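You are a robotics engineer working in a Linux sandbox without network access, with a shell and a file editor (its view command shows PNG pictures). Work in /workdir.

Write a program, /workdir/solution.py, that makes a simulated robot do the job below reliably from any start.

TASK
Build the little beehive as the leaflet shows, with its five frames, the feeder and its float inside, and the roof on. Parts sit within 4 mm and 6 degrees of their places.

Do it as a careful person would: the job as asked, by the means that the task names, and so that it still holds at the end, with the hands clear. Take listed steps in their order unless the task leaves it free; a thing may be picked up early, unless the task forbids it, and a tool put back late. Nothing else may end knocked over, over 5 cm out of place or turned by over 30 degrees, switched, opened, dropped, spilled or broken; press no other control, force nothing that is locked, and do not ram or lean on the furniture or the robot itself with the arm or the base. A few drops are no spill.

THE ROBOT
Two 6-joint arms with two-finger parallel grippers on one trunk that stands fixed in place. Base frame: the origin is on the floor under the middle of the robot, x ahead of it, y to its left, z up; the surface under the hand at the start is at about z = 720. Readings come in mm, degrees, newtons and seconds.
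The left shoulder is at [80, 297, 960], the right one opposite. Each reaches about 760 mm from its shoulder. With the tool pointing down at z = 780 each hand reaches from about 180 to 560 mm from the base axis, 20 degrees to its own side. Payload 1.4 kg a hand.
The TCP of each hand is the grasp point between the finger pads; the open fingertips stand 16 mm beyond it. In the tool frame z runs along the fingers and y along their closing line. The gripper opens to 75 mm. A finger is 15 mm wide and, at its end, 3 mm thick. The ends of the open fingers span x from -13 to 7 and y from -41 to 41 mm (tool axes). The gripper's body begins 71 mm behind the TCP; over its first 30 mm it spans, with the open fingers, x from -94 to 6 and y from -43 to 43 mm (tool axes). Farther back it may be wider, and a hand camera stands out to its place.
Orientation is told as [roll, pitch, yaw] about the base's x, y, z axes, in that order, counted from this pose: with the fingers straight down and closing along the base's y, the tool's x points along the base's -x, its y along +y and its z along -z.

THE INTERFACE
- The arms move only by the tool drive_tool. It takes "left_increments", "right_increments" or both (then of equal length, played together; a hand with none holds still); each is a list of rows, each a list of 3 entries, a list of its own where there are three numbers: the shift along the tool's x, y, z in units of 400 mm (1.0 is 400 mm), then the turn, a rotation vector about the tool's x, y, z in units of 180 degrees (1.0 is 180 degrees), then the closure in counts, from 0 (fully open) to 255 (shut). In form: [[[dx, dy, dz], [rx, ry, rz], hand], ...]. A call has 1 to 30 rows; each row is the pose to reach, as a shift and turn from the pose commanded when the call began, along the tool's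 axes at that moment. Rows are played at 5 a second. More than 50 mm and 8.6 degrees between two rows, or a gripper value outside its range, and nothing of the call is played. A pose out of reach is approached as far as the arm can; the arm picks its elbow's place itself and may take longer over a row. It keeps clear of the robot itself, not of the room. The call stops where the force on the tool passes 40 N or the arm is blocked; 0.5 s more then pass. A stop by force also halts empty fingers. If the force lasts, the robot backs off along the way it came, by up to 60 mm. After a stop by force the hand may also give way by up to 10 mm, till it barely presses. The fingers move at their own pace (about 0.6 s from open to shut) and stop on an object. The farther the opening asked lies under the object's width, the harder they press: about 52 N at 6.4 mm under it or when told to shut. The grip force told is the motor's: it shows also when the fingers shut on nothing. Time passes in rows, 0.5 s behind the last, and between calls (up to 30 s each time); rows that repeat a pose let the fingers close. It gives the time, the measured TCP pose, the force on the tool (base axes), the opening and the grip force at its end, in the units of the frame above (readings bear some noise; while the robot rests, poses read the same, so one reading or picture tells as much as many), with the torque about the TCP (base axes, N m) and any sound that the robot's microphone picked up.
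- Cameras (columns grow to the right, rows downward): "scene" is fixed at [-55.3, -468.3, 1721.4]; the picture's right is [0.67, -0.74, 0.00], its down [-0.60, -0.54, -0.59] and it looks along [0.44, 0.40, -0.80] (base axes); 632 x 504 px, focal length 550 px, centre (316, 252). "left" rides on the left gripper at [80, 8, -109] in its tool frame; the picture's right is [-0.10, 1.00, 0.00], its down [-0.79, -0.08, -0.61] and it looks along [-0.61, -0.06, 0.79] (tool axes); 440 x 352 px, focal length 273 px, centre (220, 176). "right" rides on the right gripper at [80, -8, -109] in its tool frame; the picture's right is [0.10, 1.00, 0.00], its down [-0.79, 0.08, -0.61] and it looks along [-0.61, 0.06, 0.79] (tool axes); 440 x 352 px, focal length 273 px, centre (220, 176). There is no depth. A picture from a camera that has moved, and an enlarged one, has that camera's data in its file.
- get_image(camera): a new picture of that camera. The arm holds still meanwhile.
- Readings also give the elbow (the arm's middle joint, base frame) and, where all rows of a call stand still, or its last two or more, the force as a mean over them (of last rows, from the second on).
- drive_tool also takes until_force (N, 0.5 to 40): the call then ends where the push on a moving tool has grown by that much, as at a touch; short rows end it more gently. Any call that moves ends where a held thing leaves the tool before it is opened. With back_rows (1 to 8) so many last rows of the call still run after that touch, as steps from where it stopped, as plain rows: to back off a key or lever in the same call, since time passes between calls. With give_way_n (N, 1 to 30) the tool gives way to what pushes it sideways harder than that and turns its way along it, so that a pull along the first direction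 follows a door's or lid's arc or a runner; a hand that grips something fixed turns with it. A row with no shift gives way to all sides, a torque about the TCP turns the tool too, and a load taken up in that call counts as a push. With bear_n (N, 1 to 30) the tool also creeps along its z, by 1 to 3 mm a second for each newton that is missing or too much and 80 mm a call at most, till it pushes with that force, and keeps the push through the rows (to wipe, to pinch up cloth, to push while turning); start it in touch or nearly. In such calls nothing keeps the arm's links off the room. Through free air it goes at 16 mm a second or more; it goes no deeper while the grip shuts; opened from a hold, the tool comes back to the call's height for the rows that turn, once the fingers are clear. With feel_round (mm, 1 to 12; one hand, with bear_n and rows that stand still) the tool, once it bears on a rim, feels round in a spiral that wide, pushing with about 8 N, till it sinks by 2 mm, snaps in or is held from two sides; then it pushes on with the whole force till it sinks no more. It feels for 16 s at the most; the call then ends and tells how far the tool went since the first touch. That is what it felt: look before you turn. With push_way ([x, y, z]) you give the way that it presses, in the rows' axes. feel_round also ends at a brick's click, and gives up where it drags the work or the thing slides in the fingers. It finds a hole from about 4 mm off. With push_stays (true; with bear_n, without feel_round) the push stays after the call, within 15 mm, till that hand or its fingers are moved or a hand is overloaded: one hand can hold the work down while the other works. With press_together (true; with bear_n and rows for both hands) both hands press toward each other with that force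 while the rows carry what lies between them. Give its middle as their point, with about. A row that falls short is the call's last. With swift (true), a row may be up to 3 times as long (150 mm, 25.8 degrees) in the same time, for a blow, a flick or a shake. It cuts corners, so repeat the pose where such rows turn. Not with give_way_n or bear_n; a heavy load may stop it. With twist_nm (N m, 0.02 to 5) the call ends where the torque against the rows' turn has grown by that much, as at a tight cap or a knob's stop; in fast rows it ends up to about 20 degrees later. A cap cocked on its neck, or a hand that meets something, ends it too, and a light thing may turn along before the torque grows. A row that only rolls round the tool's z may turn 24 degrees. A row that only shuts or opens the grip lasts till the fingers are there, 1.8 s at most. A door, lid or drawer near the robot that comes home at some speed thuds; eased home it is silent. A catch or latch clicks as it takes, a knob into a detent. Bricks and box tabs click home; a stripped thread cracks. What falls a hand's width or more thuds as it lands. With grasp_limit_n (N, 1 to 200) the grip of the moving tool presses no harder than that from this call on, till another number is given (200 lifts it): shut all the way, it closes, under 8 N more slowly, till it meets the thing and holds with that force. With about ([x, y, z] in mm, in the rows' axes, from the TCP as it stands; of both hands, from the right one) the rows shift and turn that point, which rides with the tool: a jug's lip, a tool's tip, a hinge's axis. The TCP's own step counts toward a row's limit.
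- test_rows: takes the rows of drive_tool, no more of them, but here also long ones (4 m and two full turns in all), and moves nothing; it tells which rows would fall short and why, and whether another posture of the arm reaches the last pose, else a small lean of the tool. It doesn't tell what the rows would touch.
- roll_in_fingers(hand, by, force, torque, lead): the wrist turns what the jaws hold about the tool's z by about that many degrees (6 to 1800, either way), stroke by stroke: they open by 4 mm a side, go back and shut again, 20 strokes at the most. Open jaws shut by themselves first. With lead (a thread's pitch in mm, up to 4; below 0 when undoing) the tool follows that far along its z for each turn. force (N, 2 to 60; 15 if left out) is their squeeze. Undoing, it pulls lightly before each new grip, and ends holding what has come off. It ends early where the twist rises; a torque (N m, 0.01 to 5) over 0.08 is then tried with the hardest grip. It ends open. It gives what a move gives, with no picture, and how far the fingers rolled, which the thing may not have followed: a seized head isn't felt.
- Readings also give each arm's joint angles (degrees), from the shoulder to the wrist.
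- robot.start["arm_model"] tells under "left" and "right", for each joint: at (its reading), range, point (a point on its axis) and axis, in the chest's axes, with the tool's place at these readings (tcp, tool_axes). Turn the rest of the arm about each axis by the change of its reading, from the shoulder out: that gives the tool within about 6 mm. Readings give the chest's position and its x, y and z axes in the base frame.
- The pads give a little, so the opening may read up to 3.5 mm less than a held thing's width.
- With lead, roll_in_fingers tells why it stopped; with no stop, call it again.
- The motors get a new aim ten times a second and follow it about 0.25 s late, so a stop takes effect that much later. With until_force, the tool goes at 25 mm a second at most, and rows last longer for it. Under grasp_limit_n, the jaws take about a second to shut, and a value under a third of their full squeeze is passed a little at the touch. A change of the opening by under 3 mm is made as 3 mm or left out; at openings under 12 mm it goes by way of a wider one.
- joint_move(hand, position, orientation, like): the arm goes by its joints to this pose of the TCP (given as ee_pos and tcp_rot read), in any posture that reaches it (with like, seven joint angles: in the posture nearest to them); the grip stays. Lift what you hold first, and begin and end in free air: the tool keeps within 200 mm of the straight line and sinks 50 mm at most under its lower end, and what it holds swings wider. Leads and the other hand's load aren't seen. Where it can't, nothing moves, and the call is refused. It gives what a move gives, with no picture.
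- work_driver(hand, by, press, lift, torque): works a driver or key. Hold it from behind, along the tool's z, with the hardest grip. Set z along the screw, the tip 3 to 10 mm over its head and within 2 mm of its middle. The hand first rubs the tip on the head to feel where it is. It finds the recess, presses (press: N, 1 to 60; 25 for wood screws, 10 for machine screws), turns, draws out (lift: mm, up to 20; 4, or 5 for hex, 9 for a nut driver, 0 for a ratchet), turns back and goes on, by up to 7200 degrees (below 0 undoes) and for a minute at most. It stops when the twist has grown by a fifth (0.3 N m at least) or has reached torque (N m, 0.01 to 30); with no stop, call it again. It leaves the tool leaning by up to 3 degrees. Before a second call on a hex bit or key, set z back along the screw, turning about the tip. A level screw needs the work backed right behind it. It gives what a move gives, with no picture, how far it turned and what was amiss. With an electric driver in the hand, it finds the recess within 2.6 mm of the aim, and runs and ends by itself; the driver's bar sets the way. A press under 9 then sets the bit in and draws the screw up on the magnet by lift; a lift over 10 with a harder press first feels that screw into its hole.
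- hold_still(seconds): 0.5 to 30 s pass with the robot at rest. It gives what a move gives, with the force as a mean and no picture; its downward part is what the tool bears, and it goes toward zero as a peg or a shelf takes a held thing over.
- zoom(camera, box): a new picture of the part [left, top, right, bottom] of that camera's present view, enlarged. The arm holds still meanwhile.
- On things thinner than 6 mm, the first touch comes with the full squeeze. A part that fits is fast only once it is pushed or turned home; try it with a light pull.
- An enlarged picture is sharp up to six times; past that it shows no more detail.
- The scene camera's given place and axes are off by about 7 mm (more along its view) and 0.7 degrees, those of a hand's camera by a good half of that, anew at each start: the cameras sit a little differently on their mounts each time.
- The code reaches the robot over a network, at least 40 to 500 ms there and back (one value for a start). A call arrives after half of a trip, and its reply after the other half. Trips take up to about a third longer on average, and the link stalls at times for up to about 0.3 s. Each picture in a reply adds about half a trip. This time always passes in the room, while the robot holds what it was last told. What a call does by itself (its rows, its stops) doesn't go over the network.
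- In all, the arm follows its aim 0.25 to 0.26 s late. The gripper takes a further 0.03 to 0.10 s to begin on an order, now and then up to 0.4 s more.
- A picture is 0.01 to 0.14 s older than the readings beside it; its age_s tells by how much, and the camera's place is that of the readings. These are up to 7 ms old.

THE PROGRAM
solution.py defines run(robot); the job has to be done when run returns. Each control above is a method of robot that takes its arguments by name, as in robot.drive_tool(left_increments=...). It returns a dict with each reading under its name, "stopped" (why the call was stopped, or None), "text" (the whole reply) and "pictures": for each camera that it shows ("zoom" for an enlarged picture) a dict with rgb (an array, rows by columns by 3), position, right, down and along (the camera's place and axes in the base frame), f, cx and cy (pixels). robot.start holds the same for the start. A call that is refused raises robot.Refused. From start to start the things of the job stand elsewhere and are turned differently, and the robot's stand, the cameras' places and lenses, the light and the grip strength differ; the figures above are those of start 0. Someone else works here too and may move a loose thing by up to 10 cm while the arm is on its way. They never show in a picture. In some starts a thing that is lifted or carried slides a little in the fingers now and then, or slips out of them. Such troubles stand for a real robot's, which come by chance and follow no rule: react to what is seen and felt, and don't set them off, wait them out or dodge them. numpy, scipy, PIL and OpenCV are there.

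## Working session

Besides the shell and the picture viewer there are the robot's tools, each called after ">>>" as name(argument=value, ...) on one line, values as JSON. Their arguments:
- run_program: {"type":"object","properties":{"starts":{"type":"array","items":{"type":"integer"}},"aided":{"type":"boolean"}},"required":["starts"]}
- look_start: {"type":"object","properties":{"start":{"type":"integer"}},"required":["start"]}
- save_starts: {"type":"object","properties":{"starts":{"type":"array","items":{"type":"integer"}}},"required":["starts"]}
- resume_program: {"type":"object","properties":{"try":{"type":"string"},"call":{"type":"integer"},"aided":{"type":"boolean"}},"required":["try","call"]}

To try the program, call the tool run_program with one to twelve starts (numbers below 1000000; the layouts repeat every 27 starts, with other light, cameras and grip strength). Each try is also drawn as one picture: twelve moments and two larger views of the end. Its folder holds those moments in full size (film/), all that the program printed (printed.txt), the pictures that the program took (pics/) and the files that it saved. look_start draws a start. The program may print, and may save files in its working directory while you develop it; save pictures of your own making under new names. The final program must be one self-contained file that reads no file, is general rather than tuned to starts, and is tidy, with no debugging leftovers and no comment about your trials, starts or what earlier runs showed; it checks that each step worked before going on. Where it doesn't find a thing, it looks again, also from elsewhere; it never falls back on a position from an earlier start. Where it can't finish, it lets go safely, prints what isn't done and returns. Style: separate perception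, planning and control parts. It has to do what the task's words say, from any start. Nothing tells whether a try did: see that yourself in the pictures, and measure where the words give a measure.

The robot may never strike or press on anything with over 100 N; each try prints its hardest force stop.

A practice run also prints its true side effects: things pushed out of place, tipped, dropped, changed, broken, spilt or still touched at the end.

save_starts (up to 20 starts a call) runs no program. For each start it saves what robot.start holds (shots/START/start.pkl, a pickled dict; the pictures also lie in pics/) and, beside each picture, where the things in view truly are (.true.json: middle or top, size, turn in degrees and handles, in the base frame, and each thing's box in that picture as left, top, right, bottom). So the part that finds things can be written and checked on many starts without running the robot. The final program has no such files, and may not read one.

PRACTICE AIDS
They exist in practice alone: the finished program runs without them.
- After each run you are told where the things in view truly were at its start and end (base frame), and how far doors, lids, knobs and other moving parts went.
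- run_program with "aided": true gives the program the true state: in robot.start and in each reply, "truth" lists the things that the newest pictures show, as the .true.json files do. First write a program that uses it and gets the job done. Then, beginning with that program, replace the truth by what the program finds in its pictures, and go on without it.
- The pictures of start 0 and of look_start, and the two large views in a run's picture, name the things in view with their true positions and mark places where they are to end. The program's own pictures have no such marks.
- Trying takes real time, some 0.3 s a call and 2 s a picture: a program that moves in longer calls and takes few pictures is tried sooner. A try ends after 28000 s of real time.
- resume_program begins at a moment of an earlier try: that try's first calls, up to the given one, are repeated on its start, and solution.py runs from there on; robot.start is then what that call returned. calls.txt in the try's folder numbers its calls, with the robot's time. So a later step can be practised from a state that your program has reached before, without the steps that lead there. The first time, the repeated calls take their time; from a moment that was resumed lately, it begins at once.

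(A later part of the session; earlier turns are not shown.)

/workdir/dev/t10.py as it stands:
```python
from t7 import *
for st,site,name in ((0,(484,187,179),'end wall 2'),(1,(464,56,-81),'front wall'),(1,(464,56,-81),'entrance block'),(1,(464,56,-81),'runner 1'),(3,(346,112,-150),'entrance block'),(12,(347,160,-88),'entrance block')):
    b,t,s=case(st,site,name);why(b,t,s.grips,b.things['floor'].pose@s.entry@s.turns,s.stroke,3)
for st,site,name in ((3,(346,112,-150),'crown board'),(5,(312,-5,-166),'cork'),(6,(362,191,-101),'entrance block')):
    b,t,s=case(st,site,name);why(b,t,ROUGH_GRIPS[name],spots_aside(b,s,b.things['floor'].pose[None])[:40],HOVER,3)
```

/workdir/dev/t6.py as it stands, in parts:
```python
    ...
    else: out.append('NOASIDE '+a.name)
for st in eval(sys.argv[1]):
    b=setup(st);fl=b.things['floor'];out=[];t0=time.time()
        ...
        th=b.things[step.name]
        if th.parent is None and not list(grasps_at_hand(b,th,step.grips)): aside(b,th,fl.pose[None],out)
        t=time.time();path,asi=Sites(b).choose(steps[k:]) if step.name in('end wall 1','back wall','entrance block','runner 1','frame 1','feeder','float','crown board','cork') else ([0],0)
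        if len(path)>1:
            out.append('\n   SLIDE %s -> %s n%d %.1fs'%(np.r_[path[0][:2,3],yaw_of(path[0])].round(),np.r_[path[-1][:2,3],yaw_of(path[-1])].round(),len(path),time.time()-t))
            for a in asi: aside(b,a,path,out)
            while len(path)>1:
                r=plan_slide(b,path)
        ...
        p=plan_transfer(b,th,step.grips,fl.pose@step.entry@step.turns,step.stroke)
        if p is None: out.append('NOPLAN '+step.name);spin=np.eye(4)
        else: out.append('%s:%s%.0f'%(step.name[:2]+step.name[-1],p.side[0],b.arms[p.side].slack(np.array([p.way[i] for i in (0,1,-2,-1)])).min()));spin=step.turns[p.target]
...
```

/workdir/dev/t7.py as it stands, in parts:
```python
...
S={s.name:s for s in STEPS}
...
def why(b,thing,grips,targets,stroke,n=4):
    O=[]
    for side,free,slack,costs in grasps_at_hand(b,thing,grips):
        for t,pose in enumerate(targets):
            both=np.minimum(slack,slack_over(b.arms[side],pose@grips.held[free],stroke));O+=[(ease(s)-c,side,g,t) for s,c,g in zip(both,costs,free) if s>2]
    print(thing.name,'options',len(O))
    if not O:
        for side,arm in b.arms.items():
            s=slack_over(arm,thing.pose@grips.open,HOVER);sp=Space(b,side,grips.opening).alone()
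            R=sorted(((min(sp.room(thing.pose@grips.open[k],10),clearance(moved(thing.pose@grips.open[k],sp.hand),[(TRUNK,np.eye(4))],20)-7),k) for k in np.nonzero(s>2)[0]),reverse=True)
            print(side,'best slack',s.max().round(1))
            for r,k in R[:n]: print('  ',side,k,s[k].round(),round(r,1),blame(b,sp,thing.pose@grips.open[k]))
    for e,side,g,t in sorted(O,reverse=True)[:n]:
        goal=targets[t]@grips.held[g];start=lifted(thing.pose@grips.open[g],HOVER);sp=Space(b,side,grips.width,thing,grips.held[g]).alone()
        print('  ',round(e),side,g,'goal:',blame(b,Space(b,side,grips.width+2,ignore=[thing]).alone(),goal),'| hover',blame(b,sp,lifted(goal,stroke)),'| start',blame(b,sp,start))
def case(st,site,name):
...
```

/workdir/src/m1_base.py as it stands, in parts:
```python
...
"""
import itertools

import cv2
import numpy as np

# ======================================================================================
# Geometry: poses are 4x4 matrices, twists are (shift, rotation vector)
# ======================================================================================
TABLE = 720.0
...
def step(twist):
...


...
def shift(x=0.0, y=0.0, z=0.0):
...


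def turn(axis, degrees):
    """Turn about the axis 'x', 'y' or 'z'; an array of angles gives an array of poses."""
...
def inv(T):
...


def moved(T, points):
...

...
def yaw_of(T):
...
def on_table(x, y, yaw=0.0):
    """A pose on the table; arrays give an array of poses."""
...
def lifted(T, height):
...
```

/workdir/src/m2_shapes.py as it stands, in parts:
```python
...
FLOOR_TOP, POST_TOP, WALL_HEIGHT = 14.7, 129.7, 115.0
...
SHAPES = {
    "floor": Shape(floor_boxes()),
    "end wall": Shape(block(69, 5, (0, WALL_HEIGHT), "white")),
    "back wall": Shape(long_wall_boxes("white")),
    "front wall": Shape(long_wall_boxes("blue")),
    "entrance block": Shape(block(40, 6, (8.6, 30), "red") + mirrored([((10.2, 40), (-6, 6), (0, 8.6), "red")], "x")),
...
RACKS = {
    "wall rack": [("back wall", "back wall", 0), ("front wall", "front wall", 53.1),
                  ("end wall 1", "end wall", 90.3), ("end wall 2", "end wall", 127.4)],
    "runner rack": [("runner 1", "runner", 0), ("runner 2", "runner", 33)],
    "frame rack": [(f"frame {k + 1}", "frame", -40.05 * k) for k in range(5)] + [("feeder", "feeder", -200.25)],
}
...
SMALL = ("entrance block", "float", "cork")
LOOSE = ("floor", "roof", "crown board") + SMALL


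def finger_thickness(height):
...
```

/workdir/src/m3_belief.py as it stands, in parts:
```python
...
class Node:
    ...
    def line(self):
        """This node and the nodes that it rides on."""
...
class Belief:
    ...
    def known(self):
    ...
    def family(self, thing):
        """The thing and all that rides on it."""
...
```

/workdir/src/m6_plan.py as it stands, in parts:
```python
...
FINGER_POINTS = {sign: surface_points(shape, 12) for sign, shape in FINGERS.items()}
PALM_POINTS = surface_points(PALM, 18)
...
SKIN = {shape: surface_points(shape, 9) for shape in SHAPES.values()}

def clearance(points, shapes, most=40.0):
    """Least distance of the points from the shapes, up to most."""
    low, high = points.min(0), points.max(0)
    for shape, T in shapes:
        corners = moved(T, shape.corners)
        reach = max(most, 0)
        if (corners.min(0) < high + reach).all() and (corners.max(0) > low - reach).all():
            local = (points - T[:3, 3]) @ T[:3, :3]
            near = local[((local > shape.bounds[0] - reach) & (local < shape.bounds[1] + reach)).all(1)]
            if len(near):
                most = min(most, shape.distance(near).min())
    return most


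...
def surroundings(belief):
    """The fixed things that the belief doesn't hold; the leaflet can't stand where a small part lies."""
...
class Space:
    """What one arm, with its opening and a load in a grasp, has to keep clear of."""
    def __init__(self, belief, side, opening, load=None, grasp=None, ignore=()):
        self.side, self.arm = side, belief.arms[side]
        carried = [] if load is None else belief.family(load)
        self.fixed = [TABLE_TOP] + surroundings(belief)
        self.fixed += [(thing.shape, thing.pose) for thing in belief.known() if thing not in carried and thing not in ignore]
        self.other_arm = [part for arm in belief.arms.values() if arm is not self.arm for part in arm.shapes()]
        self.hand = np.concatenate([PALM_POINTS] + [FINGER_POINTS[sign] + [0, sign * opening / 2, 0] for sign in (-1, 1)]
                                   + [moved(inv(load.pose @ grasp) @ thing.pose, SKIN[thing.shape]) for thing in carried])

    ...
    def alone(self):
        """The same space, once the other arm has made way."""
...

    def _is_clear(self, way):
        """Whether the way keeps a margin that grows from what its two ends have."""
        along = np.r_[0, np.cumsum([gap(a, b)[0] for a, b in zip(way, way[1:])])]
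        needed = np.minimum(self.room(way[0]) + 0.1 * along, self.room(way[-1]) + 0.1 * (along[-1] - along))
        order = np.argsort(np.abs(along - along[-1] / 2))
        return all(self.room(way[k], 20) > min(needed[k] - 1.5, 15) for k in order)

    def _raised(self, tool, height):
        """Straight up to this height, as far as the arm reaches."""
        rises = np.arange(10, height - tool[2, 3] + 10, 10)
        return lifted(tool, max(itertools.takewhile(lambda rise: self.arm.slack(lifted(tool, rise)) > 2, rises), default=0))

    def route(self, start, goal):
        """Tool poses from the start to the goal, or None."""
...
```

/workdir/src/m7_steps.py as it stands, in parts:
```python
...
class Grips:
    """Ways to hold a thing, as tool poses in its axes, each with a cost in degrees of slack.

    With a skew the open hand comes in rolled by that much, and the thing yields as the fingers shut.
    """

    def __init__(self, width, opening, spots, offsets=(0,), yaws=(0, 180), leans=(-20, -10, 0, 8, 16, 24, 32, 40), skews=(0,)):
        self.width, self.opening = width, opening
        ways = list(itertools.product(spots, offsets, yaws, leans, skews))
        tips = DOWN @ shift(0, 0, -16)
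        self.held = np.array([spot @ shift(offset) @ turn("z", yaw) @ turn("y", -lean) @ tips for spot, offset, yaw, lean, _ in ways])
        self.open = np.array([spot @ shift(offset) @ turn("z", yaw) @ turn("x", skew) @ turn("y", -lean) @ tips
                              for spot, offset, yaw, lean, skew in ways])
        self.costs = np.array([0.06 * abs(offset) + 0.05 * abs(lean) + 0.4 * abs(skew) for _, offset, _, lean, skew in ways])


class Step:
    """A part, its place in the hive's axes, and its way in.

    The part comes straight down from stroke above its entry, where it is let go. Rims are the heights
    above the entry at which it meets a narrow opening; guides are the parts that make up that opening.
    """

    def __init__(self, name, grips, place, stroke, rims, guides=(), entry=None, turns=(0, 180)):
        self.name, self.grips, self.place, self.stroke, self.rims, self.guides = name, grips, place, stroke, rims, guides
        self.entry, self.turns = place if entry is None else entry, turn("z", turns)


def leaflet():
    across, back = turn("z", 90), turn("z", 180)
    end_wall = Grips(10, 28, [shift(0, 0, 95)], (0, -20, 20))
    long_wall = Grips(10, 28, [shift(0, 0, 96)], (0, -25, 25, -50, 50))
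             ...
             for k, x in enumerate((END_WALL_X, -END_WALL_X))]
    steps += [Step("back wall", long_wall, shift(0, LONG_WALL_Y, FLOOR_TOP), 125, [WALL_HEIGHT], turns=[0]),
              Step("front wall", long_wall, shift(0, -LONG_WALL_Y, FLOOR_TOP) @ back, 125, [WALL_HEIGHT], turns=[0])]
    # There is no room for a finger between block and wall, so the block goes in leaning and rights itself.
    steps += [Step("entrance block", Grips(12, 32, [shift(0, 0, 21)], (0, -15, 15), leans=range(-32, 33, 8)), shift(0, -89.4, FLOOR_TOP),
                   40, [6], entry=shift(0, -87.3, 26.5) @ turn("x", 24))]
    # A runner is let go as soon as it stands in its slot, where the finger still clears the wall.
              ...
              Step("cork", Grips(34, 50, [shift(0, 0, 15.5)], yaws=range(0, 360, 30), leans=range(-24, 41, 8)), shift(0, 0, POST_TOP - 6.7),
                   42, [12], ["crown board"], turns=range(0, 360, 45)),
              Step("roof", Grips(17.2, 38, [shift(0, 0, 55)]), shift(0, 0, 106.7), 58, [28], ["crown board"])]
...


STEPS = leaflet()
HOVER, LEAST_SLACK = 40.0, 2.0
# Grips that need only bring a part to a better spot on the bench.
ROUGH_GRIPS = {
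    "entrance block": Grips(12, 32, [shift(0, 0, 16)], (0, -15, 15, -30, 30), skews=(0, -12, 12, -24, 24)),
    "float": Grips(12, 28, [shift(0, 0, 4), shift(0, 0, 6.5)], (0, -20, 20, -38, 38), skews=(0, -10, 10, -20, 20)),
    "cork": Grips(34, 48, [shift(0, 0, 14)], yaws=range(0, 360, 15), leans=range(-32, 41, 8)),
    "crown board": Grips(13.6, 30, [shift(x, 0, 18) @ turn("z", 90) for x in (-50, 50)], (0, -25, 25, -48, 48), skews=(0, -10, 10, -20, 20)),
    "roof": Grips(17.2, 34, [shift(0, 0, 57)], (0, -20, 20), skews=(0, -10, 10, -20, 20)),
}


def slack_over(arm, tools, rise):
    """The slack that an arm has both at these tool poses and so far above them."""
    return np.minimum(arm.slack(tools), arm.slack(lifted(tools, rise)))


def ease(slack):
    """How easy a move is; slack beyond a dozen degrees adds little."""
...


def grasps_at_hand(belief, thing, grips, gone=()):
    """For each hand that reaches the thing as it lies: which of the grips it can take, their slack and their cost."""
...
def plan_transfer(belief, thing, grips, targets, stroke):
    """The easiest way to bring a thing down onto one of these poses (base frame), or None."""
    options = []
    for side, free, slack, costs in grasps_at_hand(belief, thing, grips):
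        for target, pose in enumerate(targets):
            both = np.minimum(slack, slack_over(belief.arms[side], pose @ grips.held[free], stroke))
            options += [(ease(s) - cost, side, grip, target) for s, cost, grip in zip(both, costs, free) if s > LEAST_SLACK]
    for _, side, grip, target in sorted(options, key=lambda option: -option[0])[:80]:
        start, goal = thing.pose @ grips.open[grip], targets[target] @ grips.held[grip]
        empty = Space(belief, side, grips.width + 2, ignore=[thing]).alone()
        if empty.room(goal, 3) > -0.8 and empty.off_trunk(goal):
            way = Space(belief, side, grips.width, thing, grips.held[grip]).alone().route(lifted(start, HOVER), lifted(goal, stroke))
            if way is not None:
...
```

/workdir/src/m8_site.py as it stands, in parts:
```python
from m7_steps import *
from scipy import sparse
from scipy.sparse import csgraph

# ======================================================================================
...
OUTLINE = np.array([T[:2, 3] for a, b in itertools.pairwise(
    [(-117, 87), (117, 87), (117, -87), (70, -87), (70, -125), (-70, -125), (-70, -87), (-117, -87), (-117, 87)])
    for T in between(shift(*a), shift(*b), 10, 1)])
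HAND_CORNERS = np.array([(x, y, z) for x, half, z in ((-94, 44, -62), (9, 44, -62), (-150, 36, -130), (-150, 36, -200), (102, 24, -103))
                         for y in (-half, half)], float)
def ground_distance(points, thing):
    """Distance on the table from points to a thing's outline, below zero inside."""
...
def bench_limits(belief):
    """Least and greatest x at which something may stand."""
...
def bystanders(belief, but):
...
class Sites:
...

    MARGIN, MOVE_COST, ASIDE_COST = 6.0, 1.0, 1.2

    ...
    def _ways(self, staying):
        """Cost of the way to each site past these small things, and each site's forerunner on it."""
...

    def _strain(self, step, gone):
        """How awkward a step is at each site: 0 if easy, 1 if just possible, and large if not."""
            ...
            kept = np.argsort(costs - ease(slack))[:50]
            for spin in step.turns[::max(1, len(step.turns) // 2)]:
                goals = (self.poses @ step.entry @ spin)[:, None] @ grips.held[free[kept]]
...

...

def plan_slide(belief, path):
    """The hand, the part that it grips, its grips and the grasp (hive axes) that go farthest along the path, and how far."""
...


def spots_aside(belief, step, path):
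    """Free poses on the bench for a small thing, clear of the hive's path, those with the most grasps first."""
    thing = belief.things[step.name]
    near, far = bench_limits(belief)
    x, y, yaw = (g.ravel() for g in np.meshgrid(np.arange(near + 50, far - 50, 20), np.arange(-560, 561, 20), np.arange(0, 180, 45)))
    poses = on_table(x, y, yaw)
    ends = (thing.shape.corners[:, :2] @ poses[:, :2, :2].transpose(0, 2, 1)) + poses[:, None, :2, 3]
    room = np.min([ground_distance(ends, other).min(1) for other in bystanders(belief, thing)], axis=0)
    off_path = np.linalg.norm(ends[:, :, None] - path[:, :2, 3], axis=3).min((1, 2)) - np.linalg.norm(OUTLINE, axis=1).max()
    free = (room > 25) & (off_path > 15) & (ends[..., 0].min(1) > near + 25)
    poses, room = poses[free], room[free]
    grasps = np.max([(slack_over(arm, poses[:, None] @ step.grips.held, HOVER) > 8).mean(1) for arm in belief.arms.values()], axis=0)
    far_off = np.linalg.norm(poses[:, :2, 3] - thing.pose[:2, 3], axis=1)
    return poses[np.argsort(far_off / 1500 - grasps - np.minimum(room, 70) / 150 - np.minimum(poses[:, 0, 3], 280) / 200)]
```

```bash
cd /workdir; python3 - <<'E'
p='src/m7_steps.py';s=open(p).read()
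s=s.replace("With a skew the open hand comes in rolled by that much, and the thing yields as the fingers shut.","With a skew the open hand comes in rolled and turned by that much, and the thing yields as the fingers shut.")
s=s.replace("skews=(0,)):","rolls=(0,), turns=(0,)):").replace("ways = list(itertools.product(spots, offsets, yaws, leans, skews))","ways = list(itertools.product(spots, offsets, yaws, leans, itertools.product(rolls, turns)))")
s=s.replace('''turn("z", yaw) @ turn("x", skew) @ turn("y", -lean) @ tips
''','''turn("z", yaw + skew[1]) @ turn("x", skew[0]) @ turn("y", -lean) @ tips
''').replace("0.4 * abs(skew) for","0.4 * abs(skew[0]) + 0.2 * abs(skew[1]) for")
old=s[s.index('ROUGH_GRIPS = {'):s.index('def slack_over')]
s=s.replace(old,'''ROUGH_GRIPS = {
    "entrance block": Grips(12, 32, [shift(0, 0, 16)], (0, -28, 28), leans=range(-30, 31, 15), rolls=(0, -12, 12, -24, 24)),
    "float": Grips(12, 28, [shift(0, 0, 6.5)], (0, -20, 20, -38, 38), leans=range(-30, 31, 15), rolls=(0, -10, 10, -18, 18)),
    "cork": Grips(34, 48, [shift(0, 0, 14)], yaws=range(0, 360, 15), leans=range(-32, 41, 8)),
    "crown board": Grips(13.6, 50, [shift(x, 0, 18.5) @ turn("z", 90) for x in (-50, 50)], (0, -45, 45), leans=(0, 20, 35),
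                         rolls=(0, -10, 10), turns=(0, -20, 20, -35, 35)),
    "roof": Grips(17.2, 52, [shift(0, 0, 57)], leans=(0, 20, 35), rolls=(0, -10, 10), turns=(0, -20, 20, -35, 35)),
}


''')
s=s.replace('''    The part comes straight down from stroke above its entry, where it is let go. Rims are the heights
    above the entry at which it meets a narrow opening; guides are the parts that make up that opening.
''','''    The part comes down from stroke above its entry, where it is let go. Rims are the heights above
    the entry at which it meets a narrow opening; guides are the parts that make up that opening.
''')
s=s.replace('''        self.entry, self.turns = place if entry is None else entry, turn("z", turns)
''','''        self.entry, self.spins = place if entry is None else entry, turn("z", spins)

    @functools.cached_property
    def fitting(self):
        """For each spin and grip: whether the hand has room in the hive as built so far."""
        built = [(SHAPES["floor"], np.eye(4))] + [(SHAPES[KIND[step.name]], step.place) for step in STEPS[:STEPS.index(self)]]
        hand = hand_points(self.grips.width + 1)
        return np.array([[clearance(moved(self.entry @ spin @ tool, hand), built, 2) > -0.5 for tool in self.grips.held] for spin in self.spins])
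''').replace("entry=None, turns=(0, 180))","entry=None, spins=(0, 180))").replace("turns=[0])","spins=[0])").replace("turns=range(0, 360, 45)","spins=range(0, 360, 90)")
s=s.replace('''Grips(12, 32, [shift(0, 0, 21)], (0, -15, 15), leans=range(-32, 33, 8)), shift(0, -89.4, FLOOR_TOP),
                   40, [6], entry=shift(0, -87.3, 26.5) @ turn("x", 24))]''','''Grips(12, 32, [shift(0, 0, 21)], (0, -15, 15), leans=range(-32, 33, 8)), shift(0, -89.4, FLOOR_TOP),
                   40, [6], entry=shift(0, -87.2, 26.8) @ turn("x", 26))]''')
s=s.replace('''    options = []
    for side, free, slack, costs in grasps_at_hand(belief, thing, grips):
        for target, pose in enumerate(targets):
            both = np.minimum(slack, slack_over(belief.arms[side], pose @ grips.held[free], stroke))''','''    options = []
    for side, free, slack, costs in grasps_at_hand(belief, thing, grips):
        for target, pose in enumerate(targets):
            both = np.minimum(slack, slack_at(belief.arms[side], pose, grips.held[free], stroke))''')
s=s.replace('''route(lifted(start, HOVER), lifted(goal, stroke))''','''route(lifted(start, HOVER), hover)''')
s=s.replace('''        empty = Space(belief, side, grips.width + 2, ignore=[thing]).alone()
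        if empty.room(goal, 3) > -0.8 and''','''        hover = targets[target] @ shift(0, 0, stroke) @ grips.held[grip]
        empty = Space(belief, side, grips.width + 1, ignore=[thing]).alone()
        if empty.room(goal, 3) > -0.8 and''')
s=s.replace('''def ease(slack):''','''def slack_at(arm, entries, grasps, stroke):
    """The slack that an arm has both at a part's entry and at the start of its stroke."""
    return np.minimum(arm.slack(entries @ grasps), arm.slack(entries @ shift(0, 0, stroke) @ grasps))


def ease(slack):''')
open(p,'w').write(s)

p='src/m1_base.py';s=open(p).read();s=s.replace("import itertools\n","import functools\nimport itertools\n").replace("import numpy as np\n","import numpy as np\nfrom scipy import sparse\nfrom scipy.sparse import csgraph\n");open(p,'w').write(s)
p='src/m2_shapes.py';s=open(p).read();s=s.replace('''"crown board") + SMALL
''','''"crown board") + SMALL
KIND = {name: kind for slots in RACKS.values() for name, kind, _ in slots} | {name: name for name in LOOSE}
''');open(p,'w').write(s)
p='src/m6_plan.py';s=open(p).read()
s=s.replace('''def clearance(''','''def hand_points(opening):
    return np.concatenate([PALM_POINTS] + [FINGER_POINTS[sign] + [0, sign * opening / 2, 0] for sign in (-1, 1)])


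def clearance(''')
s=s.replace('''        self.hand = np.concatenate([PALM_POINTS] + [FINGER_POINTS[sign] + [0, sign * opening / 2, 0] for sign in (-1, 1)]
                                   + [moved(''','''        self.hand = np.concatenate([hand_points(opening)] + [moved(''')
open(p,'w').write(s)

p='src/m8_site.py';s=open(p).read()
s=s.replace("from scipy import sparse\nfrom scipy.sparse import csgraph\n","")
old=s[s.index('    def _strain('):s.index('def plan_slide(')]
s=s.replace(old,'''    def _leaves_room(self, tools, opening):
        """For each site and tool pose: whether the hand stays clear of the hive."""
        hand, room = hand_points(opening)[::5], np.ones((len(self.poses), len(tools)), bool)
        for k, tool in enumerate(tools):
            points = moved(tool, hand)
            points = points[points[:, 2] < TABLE + POST_TOP + 12, :2]
            near = np.linalg.norm(self.poses[:, :2, 3] - tool[:2, 3], axis=1) < 310
            local = np.abs((points - self.poses[near, None, :2, 3]) @ self.poses[near, :2, :2])
            room[near, k] = ((local[..., 0] > 125) | (local[..., 1] > 95)).all(1)
        return room

    def _ease_of_placing(self, step, side, chosen):
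        """For each site and each of the chosen grips: the slack at the part's entry, with the best spin."""
        obstacles = surroundings(self.belief)
        if step.name == "entrance block":
            obstacles += [(thing.shape, thing.pose) for thing in self.belief.known() if thing.line[-1].name == "frame rack"]
        best = np.full((len(self.poses), len(chosen)), -np.inf)
        for spin, fitting in zip(step.spins, step.fitting):
            entries, grasps = (self.poses @ step.entry @ spin)[:, None], step.grips.held[chosen]
            slack = np.where(fitting[chosen], slack_at(self.belief.arms[side], entries, grasps, step.stroke), -np.inf)
            site, grip = np.nonzero(slack > np.maximum(best, 0))
            goals = entries[site, 0] @ grasps[grip]
            corners = HAND_CORNERS @ goals[:, :3, :3].transpose(0, 2, 1) + goals[:, None, :3, 3]
            for shape, T in obstacles:
                local = moved(inv(T), corners)
                near = np.nonzero(((local > shape.bounds[0] - 12) & (local < shape.bounds[1] + 12)).all(2).any(1))[0]
                hit = near[((local[near, :, None] > shape.low - 12) & (local[near, :, None] < shape.high + 12)).all(3).any((1, 2))]
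                slack[site[hit], grip[hit]] = -np.inf
            best = np.maximum(best, slack)
        return best

    def _strains(self, step, gone):
        """How awkward a step is at each site (0 if easy, about 1 if just possible): as its part lies, and once it is set aside."""
        belief, thing, grips = self.belief, self.belief.things[step.name], step.grips
        direct, aside, fetchable = np.zeros((3, len(self.poses)))
        for side, free, slack, costs in grasps_at_hand(belief, thing, grips, gone):
            kept = np.argsort(costs - ease(slack))[:50]
            eases = ease(np.minimum(slack[kept], self._ease_of_placing(step, side, free[kept]))) - 0.5 * costs[kept]
            direct = np.maximum(direct, np.where(self._leaves_room(thing.pose @ grips.open[free[kept]], grips.opening), eases, 0).max(1))
        if thing.name in SMALL or (thing.name in ROUGH_GRIPS and direct.max() < 3):
            rough = ROUGH_GRIPS[thing.name]
            for side, free, _, _ in grasps_at_hand(belief, thing, rough, gone):
                plain = np.argsort(grips.costs)[:36]
                aside = np.maximum(aside, (ease(self._ease_of_placing(step, side, plain)) - 0.5 * grips.costs[plain]).max(1))
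                fetchable += self._leaves_room(thing.pose @ rough.open[free[::1 + len(free) // 60]], rough.opening).any(1)
        wanted = min(10.0, max(direct.max(), aside.max()))
        direct, aside = (np.where(best > min(3.0, 0.7 * wanted), (np.maximum(wanted - best, 0) / 7) ** 2, 50.0) for best in (direct, aside))
        return np.minimum(direct, aside + self.ASIDE_COST + 50 * (fetchable == 0)), aside + 50 * (fetchable[0] == 0)

    def choose(self, steps):
        """The poses along which to slide the hive before these steps, and the small things to set aside first."""
        things = [self.belief.things[step.name] for step in steps]
        hive = self.belief.family(self.belief.things["floor"])
        strains = [self._strains(step, hive + things[:k]) for k, step in enumerate(steps)]
        plans = []
        for aside in itertools.chain(*(itertools.combinations(self.small, count) for count in range(len(self.small) + 1))):
            later = np.zeros(len(self.poses))
            for thing, strain in zip(things[::-1], strains[::-1]):
                here = strain[thing in aside] + later
                later = np.minimum(here, here.min() + self.LATER_MOVE_COST * (4 if thing.name in ("cork", "roof") else 1))
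            cost, forerunner = self._ways([thing for thing in self.small if thing not in aside])
            cost = cost + here + self.MOVE_COST * (cost > 0) + self.ASIDE_COST * len(aside)
            plans.append((cost.min(), cost.argmin(), forerunner, aside))
        _, site, forerunner, aside = min(plans, key=lambda plan: plan[0])
        path = [site]
        while path[0]:
            path.insert(0, forerunner[path[0]])
        return self.poses[path], aside


''')
s=s.replace("MARGIN, MOVE_COST, ASIDE_COST = 6.0, 1.0, 1.2","MARGIN, MOVE_COST, LATER_MOVE_COST, ASIDE_COST = 6.0, 0.7, 2.5, 0.8")
old=s[s.index('def spots_aside('):]
s=s.replace(old,'''def spots_aside(belief, step, path):
    """Free poses on the bench for a part, clear of the hive's path; first those from which its step is easiest."""
    thing, grips = belief.things[step.name], step.grips
    near, far = bench_limits(belief)
    x, y, yaw = (g.ravel() for g in np.meshgrid(np.arange(near + 40, far, 25), np.arange(-800, 801, 25), np.arange(0, 180, 45)))
    poses = on_table(x, y, yaw + yaw_of(thing.pose))
    outline = SKIN[thing.shape][::7, :2] @ poses[:, :2, :2].transpose(0, 2, 1) + poses[:, None, :2, 3]
    others = [other for other in bystanders(belief, thing) if other.name != "floor"]
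    room = np.min([ground_distance(outline, other).min(1) for other in others], axis=0)
    off_path = np.linalg.norm(poses[:, None, :2, 3] - path[:, :2, 3], axis=2) - np.linalg.norm(OUTLINE, axis=1).max() - thing.shape.bounds[1, 0]
    free = (room > 20) & (off_path.min(1) > 15) & (outline[..., 0].min(1) > near + 20) & (outline[..., 0].max(1) < far + 60)
    poses, room, off_site = poses[free], room[free], off_path[free, -1]
    merit = np.zeros(len(poses))
    for arm in belief.arms.values():
        placing = np.where(step.fitting, slack_at(arm, (path[-1] @ step.entry @ step.spins)[:, None], grips.held, step.stroke), 0).max(0)
        picking = slack_over(arm, poses[:, None] @ grips.held, HOVER)
        merit = np.maximum(merit, ease(np.minimum(picking, np.maximum(placing, 3))).max(1) / 12 + 0.5 * (picking > 8).mean(1))
    merit += np.minimum(room, 70) / 150 + np.minimum(off_site, 110) / 150 + np.minimum(poses[:, 0, 3], 290) / 100
    return poses[np.argsort(np.linalg.norm(poses[:, :2, 3] - thing.pose[:2, 3], axis=1) / 700 - merit)]
''')
open(p,'w').write(s)
E
cd dev; sed -i 's/step.turns/step.spins/g; s/s.turns/s.spins/g' t6.py t10.py
python3 - <<'E'
s=open('t6.py').read()
s=s.replace("""        if th.parent is None and not list(grasps_at_hand(b,th,step.grips)): aside(b,th,fl.pose[None],out)
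""","")
s=s.replace("""if step.name in('end wall 1','back wall','entrance block','runner 1','frame 1','feeder','float','crown board','cork') else ([0],0)""","""if k==0 or step.name=='crown board' or not easy(b,step) else ([fl.pose],())
        for a in asi: aside(b,a,path,out)""")
s=s.replace("            for a in asi: aside(b,a,path,out)\n","")
s=s.replace("        if p is None: out","""        if p is None and th.parent is None: aside(b,th,fl.pose[None],out);p=plan_transfer(b,th,step.grips,fl.pose@step.entry@step.spins,step.stroke)
        if p is None: out""")
s=s.replace("for st in eval","""def easy(b,step):
    p=plan_transfer(b,b.things[step.name],step.grips,b.things['floor'].pose@step.entry@step.spins,step.stroke)
    return p is not None and b.arms[p.side].slack(np.array([p.way[i] for i in (-2,-1)])).min()>7
for st in eval""")
open('t6.py','w').write(s)
E
cat > par.sh <<'E'
export OMP_NUM_THREADS=1 OPENBLAS_NUM_THREADS=1
timeout 550 python3 $1 "list($2)[::2]" > /tmp/a.txt 2>&1 &
timeout 550 python3 $1 "list($2)[1::2]" > /tmp/b.txt 2>&1; wait; cat /tmp/a.txt /tmp/b.txt
E
bash par.sh t6.py "range(14)"
```

```text
0 19s aside cork [290. 525.] c0 
   SLIDE [484. 187. 179.] -> [ 349.  167. -141.] n10 10.5s by left floor 10 en1:l26 en2:l34 bal:l10 frl:l27 enk:l26 ru1:l31 ru2:l35 fr1:l31 fr2:l26 fr3:l20 fr4:l14 fr5:r7 fer:r17 flt:l19 crd:l3 cok:l47
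2 6s 
   SLIDE [422. 183.  97.] -> [ 347.  163. -143.] n14 3.4s by left floor 14 en1:l26 en2:l34 bal:l10 frl:l28 enk:l27 ru1:l32 ru2:l35 fr1:l31 fr2:l26 fr3:l20 fr4:l14 fr5:r10 fer:r19 flt:r20 crd:l14
4 9s 
   SLIDE [439. 144. -95.] -> [349. 174. -85.] n7 3.2s by left floor 7 en1:l41 en2:l35 bal:l25 frl:l11 aside entrance block [265. 475.] c1 NOPLAN entrance block ru1:l27 ru2:l39 fr1:l26 fr2:l23 fr3:l18 fr4:r11 fr5:r17 fer:r23 flt:l31 crd:l20
6 7s 
   SLIDE [392. 181. -91.] -> [ 362.  191. -101.] n3 1.9s by left floor 3 en1:l42 en2:l35 bal:l9 frl:l14 NOASIDE entrance block NOPLAN entrance block ru1:l25 ru2:l31 fr1:l34 fr2:l33 fr3:l28 fr4:l26 fr5:l17 fer:r10 flt:r15 crd:l24
8 6s 
   SLIDE [ 419.   46. -100.] -> [ 404.   46. -100.] n2 1.7s by left floor 2 en1:l28 en2:l39 bal:l9 frl:l10 ru1:l13 ru2:l35 fr1:l20 fr2:r12 fr3:r19 fr4:r25 fr5:r29 fer:r30 aside float [ 261. -225.] c4 flt:r24 crd:l36 rof:r24
10 10s 
   SLIDE [539.  45. -83.] -> [449.  45. -83.] n7 3.7s by left floor 7 en1:l14 en2:l40 bal:l13 
   SLIDE [449.  45. -83.] -> [ 389.   35. -173.] n10 3.6s by left floor 10 frl:l42 enk:l40 ru1:l18 ru2:l28 fr1:r12 fr2:r18 fr3:r24 fr4:r29 fr5:r33 fer:r37 flt:r34 crd:l31
12 9s 
   SLIDE [377. 170. -18.] -> [347. 160. -88.] n8 3.0s by left floor 8 en1:l41 en2:l35 bal:l24 frl:l11 aside entrance block [265. 525.] c0 NOPLAN entrance block ru1:l27 ru2:l39 fr1:l26 fr2:l24 fr3:l18 fr4:r11 fr5:r19 fer:r25 flt:r17 crd:l17
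1 13s 
   SLIDE [494.  46. -81.] -> [464.  56. -81.] n3 6.1s by left floor 3 en1:l12 en2:l40 bal:l11 
   SLIDE [464.  56. -81.] -> [419.  26. 179.] n11 4.7s by left floor 11 frl:l40 enk:l40 ru1:l13 ru2:l28 fr1:r12 fr2:r18 fr3:r24 fr4:r28 fr5:r32 fer:r36 flt:r37 crd:l18
3 6s 
   SLIDE [406. 142. 170.] -> [ 346.  112. -150.] n5 2.9s by left floor 5 en1:l38 en2:l39 bal:l13 frl:l29 enk:l22 ru1:l29 ru2:l39 fr1:l26 fr2:l25 fr3:l18 fr4:r17 fr5:r23 fer:r29 flt:r17 NOASIDE crown board NOPLAN crown board
5 8s 
   SLIDE [312.  15. -86.] -> [ 342.    5. -116.] n4 1.9s by right floor 4 en1:l28 en2:l35 bal:l9 frl:l14 aside entrance block [286. 450.] c1 NOASIDE cork 
   SLIDE [ 342.    5. -116.] -> [357.  -5. -96.] n3 2.5s by left end wall 2 3 aside entrance block [286. 450.] c0 NOPLAN entrance block ru1:l16 ru2:l36 fr1:r23 fr2:r28 fr3:r29 fr4:r33 fr5:r37 fer:r40 
   SLIDE [357.  -5. -96.] -> [312.  35.  -6.] n10 0.8s by right end wall 1 10 crd:l40 cok:r32
7 12s aside float [ 340. -275.] c1 
   SLIDE [464. -29. 178.] -> [ 359.    1. -112.] n8 5.1s by right floor 8 en1:l24 en2:l42 bal:l6 frl:l11 enk:l16 ru1:l12 ru2:l34 fr1:r10 fr2:r18 fr3:r23 fr4:r27 fr5:r30 fer:r33 flt:r38 crd:l34
9 7s 
   SLIDE [496. 157. 105.] -> [ 361.  107. -105.] n20 3.4s by left floor 20 en1:l40 en2:l34 bal:l12 frl:l11 enk:l9 ru1:l25 ru2:l36 fr1:l18 fr2:l18 fr3:l12 fr4:r13 fr5:r21 fer:r27 crd:l17 rof:r22
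11 9s aside entrance block [290. 400.] c1 
   SLIDE [470.  98. -95.] -> [ 365.   78. -105.] n8 5.8s by left floor 8 en1:l37 en2:l38 bal:l13 frl:l10 enk:l13 ru1:l23 ru2:l36 fr1:l16 fr2:l9 fr3:r12 fr4:r20 fr5:r26 fer:r31 flt:r34 crd:l19
13 7s en1:l37 en2:l39 bal:l24 frl:l11 aside entrance block [ 286. -225.] c6 enk:r31 ru1:l29 ru2:l39 fr1:l32 fr2:l30 fr3:l24 fr4:l15 fr5:r21 fer:r27 flt:l18 crd:l36
```

```bash
cd /workdir/dev; sed -i 's/slack_over(b.arms\[side\],pose@grips.held\[free\],stroke)/slack_at(b.arms[side],pose,grips.held[free],stroke)/; s/blame(b,sp,lifted(goal,stroke))/blame(b,sp,targets[t]@shift(0,0,stroke)@grips.held[g])/' t7.py; cat > t10.py <<'E'
from t7 import *
print(S['entrance block'].fitting.astype(int).reshape(2,3,2,9)[0])
for st,site,name in ((4,(349,174,-85),'entrance block'),):
    b,t,s=case(st,site,name);t.local=on_table(265,475,-153+45);why(b,t,s.grips,b.things['floor'].pose@s.entry@s.spins,s.stroke,12)
for st,site,name in ((3,(346,112,-150),'crown board'),(5,(312,15,-86),'cork'),(6,(392,181,-91),'entrance block')):
    b,t,s=case(st,site,name if st==3 else 'end wall 1');t=b.things[name];s=S[name];sp=spots_aside(b,s,b.things['floor'].pose[None]);print(len(sp),sp[:3,:2,3]);why(b,t,ROUGH_GRIPS[name],sp[:40],HOVER,3)
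E
python3 t10.py
```

```text
[[[0 0 0 0 1 1 1 1 1]
  [0 0 0 0 1 1 1 1 1]]

 [[0 0 0 1 1 1 1 1 1]
  [0 0 0 0 1 1 1 1 1]]

 [[0 0 0 0 1 1 1 1 1]
  [0 0 0 1 1 1 1 1 1]]]
entrance block options 19
   16 left 11 goal: floor -5.9 at [-94.  36. -45.] | hover trunk 0.2 at [ -8. -44. -76.] | start wall rack 29.3 at [-44.  -6.  25.]
   16 left 12 goal: floor -2.0 at [-94.  44. -62.] | hover trunk 1.0 at [  9. -44. -62.] | start wall rack 29.3 at [-43.  -6.  31.]
   15 left 30 goal: floor -1.6 at [-83.  36. -45.] | hover trunk 1.9 at [-25. -44. -76.] | start wall rack 29.3 at [-28.  -6.  33.]
   15 left 47 goal: front wall -3.0 at [-94.  36. -45.] | hover trunk 0.1 at [ -8. -44. -76.] | start wall rack 29.3 at [-59.  -6.  21.]
   15 left 29 goal: floor -6.6 at [-77.  44. -62.] | hover trunk 1.5 at [ -8. -44. -76.] | start wall rack 29.3 at [-30.  -6.  29.]
   14 left 13 goal: trunk -1.1 at [   9.  -44. -105.] | hover trunk 0.2 at [  9. -44. -62.] | start wall rack 29.3 at [-40.  -6.  37.]
   14 left 31 goal: trunk 0.2 at [   9.  -44. -105.] | hover trunk 1.6 at [  9. -44. -62.] | start wall rack 29.3 at [-25.  -6.  37.]
   14 left 48 goal: trunk -0.9 at [   9.  -44. -105.] | hover trunk -0.3 at [  9. -44. -62.] | start wall rack 29.3 at [-57.  -6.  29.]
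   14 left 10 goal: floor -6.4 at [-77.  44. -76.] | hover trunk 1.4 at [  9. -44. -76.] | start wall rack 29.3 at [-45.  -6.  19.]
   13 left 46 goal: floor -5.8 at [-94.  44. -76.] | hover trunk 1.4 at [  9. -44. -76.] | start wall rack 29.3 at [-59.  -6.  13.]
   13 left 49 goal: trunk -2.4 at [   9.  -44. -105.] | hover trunk -1.1 at [  9. -44. -62.] | start wall rack 29.3 at [-55.  -6.  37.]
   12 left 14 goal: trunk -1.5 at [   9.  -44. -105.] | hover trunk 0.2 at [  9. -44. -62.] | start wall rack 29.3 at [-37.  -6.  42.]
585 [[340. 700.]
 [390. 750.]
 [365. 750.]]
crown board options 0
left best slack 11.8
   left 533 12.0 -1.4 crown board -1.4 at [ 6. 28. 16.]
   left 531 4.0 -1.4 crown board -1.4 at [ 6. 28. 16.]
   left 353 8.0 -1.4 crown board -1.4 at [ 6. 28. 16.]
right best slack -6.1
1375 [[ 411. -475.]
 [ 386. -475.]
 [ 436. -475.]]
cork options 68
   14 right 99 goal: table 9.8 at [  6. -21.  16.] | hover table 30.0 at [ 4. 10. 31.] | start floor 4.1 at [  9. -44. -76.]
   14 right 99 goal: table 9.8 at [  6. -21.  16.] | hover table 30.0 at [ 4. 10. 31.] | start floor 4.1 at [  9. -44. -76.]
   14 right 99 goal: table 9.8 at [  6. -21.  16.] | hover feeder 15.0 at [  85.   24. -120.] | start floor 4.1 at [  9. -44. -76.]
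1153 [[ 286. -100.]
 [ 361. -300.]
 [ 286. -125.]]
entrance block options 46
   3 left 148 goal: table 12.8 at [  6. -10.  16.] | hover frame 5 28.9 at [  9.  44. -62.] | start trunk 6.5 at [-66.  -6.  38.]
   3 left 148 goal: table 12.8 at [  7. -10.  16.] | hover frame 5 28.8 at [ -5.  35. -45.] | start trunk 6.5 at [-66.  -6.  38.]
   3 left 148 goal: table 12.8 at [  6. -10.  16.] | hover frame 5 29.0 at [  9.  44. -62.] | start trunk 6.5 at [-66.  -6.  38.]
```

```bash
cd /workdir; python3 - <<'E'
p='src/m6_plan.py';s=open(p).read()
old=s[s.index('    def _is_clear('):s.index('    def _raised(')]
s=s.replace(old,'''    def _is_clear(self, way):
        """Whether the way keeps a margin, which may be small only straight above its two ends."""
        along = np.r_[0, np.cumsum([np.linalg.norm((b - a)[:2, 3]) + 2 * gap(a, b)[1] for a, b in zip(way, way[1:])])]
        needed = np.minimum(self.room(way[0], 5) + 0.15 * along, self.room(way[-1], 5) + 0.15 * (along[-1] - along))
        order = np.argsort(np.abs(along - along[-1] / 2))
        return all(self.room(way[k], 17) > min(needed[k] - 1.5, 16) for k in order)

''')
open(p,'w').write(s)
p='src/m7_steps.py';s=open(p).read()
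s=s.replace("40, [6], entry=shift(0, -87.2","25, [6], entry=shift(0, -87.2")
s=s.replace('[shift(x, 0, 18.5) @ turn("z", 90) for x in (-50, 50)], (0, -45, 45), leans=(0, 20, 35),','[shift(x, 0, z) @ turn("z", 90) for x in (-50, 50) for z in (17, 21.5)], (0, -45, 45), leans=(0, 30),')
old=s[s.index('    options = []\n    for side, free, slack'):s.index('        start, goal = thing.pose')]
s=s.replace(old,'''    options = []
    for side, free, slack, costs in grasps_at_hand(belief, thing, grips):
        both = np.minimum(slack, slack_at(belief.arms[side], targets[:, None], grips.held[free], stroke))
        merit = np.where(both > LEAST_SLACK, ease(both) - costs - 0.05 * np.arange(len(targets))[:, None], -np.inf)
        options += [(merit[target, k], side, grip, target) for k, grip in enumerate(free)
                    for target in np.argsort(-merit[:, k])[:4] if merit[target, k] > -np.inf]
    for _, side, grip, target in sorted(options, key=lambda option: -option[0])[:150]:
''')
open(p,'w').write(s)
p='src/m8_site.py';s=open(p).read()
s=s.replace("((-94, 44, -62), (9, 44, -62), (-150, 36, -130), (-150, 36, -200), (102, 24, -103))","((-94, 44, -62), (9, 44, -62), (-94, 44, -105), (9, 44, -105),\n                                                       (-150, 36, -130), (-150, 36, -200), (102, 24, -103))")
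s=s.replace('''            corners = HAND_CORNERS @ goals[:, :3, :3].transpose(0, 2, 1) + goals[:, None, :3, 3]
''','''            corners = HAND_CORNERS @ goals[:, :3, :3].transpose(0, 2, 1) + goals[:, None, :3, 3]
            corners[..., :2] += step.stroke * entries[site, :, :2, 2]
''')
open(p,'w').write(s)
E
cd dev; bash par.sh t6.py "[3,4,5,6,12,10]"
```

```text
3 8s 
   SLIDE [406. 142. 170.] -> [ 346.  112. -150.] n5 4.5s by left floor 5 en1:l38 en2:l39 bal:l13 frl:l29 enk:l22 ru1:l29 ru2:l39 fr1:l26 fr2:l25 fr3:l18 fr4:r17 fr5:r23 fer:r29 flt:r17 aside crown board [340. 700.] c15 crd:l36
5 9s en1:l17 en2:l35 bal:l29 NOASIDE entrance block 
   SLIDE [312.  15. -86.] -> [297.   5.  84.] n18 2.0s by right floor 15 by right back wall 4 frl:l27 aside entrance block [286. 450.] c1 enk:l13 ru1:l42 ru2:l28 fr1:r37 fr2:r35 fr3:r33 fr4:r30 fr5:r26 fer:r22 crd:l37 cok:r43
12 6s 
   SLIDE [377. 170. -18.] -> [377. 150. -88.] n8 3.5s by left floor 8 en1:l38 en2:l35 bal:l22 frl:l11 enk:l29 ru1:l29 ru2:l39 fr1:l26 fr2:l25 fr3:l18 fr4:r13 fr5:r19 fer:r25 flt:r14 crd:l17
4 8s 
   SLIDE [439. 144. -95.] -> [ 334.  134. -145.] n11 4.9s by left floor 11 en1:l37 en2:l42 bal:l10 frl:l24 enk:l25 ru1:l30 ru2:l38 fr1:l26 fr2:l25 fr3:l18 fr4:r12 fr5:r20 fer:r26 flt:l31 crd:l20
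6 7s 
   SLIDE [392. 181. -91.] -> [ 362.  191. -101.] n3 2.3s by left floor 3 en1:l42 en2:l35 bal:l9 frl:l14 NOASIDE entrance block NOPLAN entrance block ru1:l25 ru2:l31 fr1:l34 fr2:l33 fr3:l28 fr4:l26 fr5:l17 fer:r10 flt:r15 crd:l24
10 10s 
   SLIDE [539.  45. -83.] -> [449.  45. -83.] n7 4.3s by left floor 7 en1:l14 en2:l40 bal:l13 
   SLIDE [449.  45. -83.] -> [ 389.   35. -173.] n10 3.9s by left floor 10 frl:l42 enk:l40 ru1:l18 ru2:l28 fr1:r12 fr2:r18 fr3:r24 fr4:r29 fr5:r33 fer:r37 flt:r34 crd:l31
```

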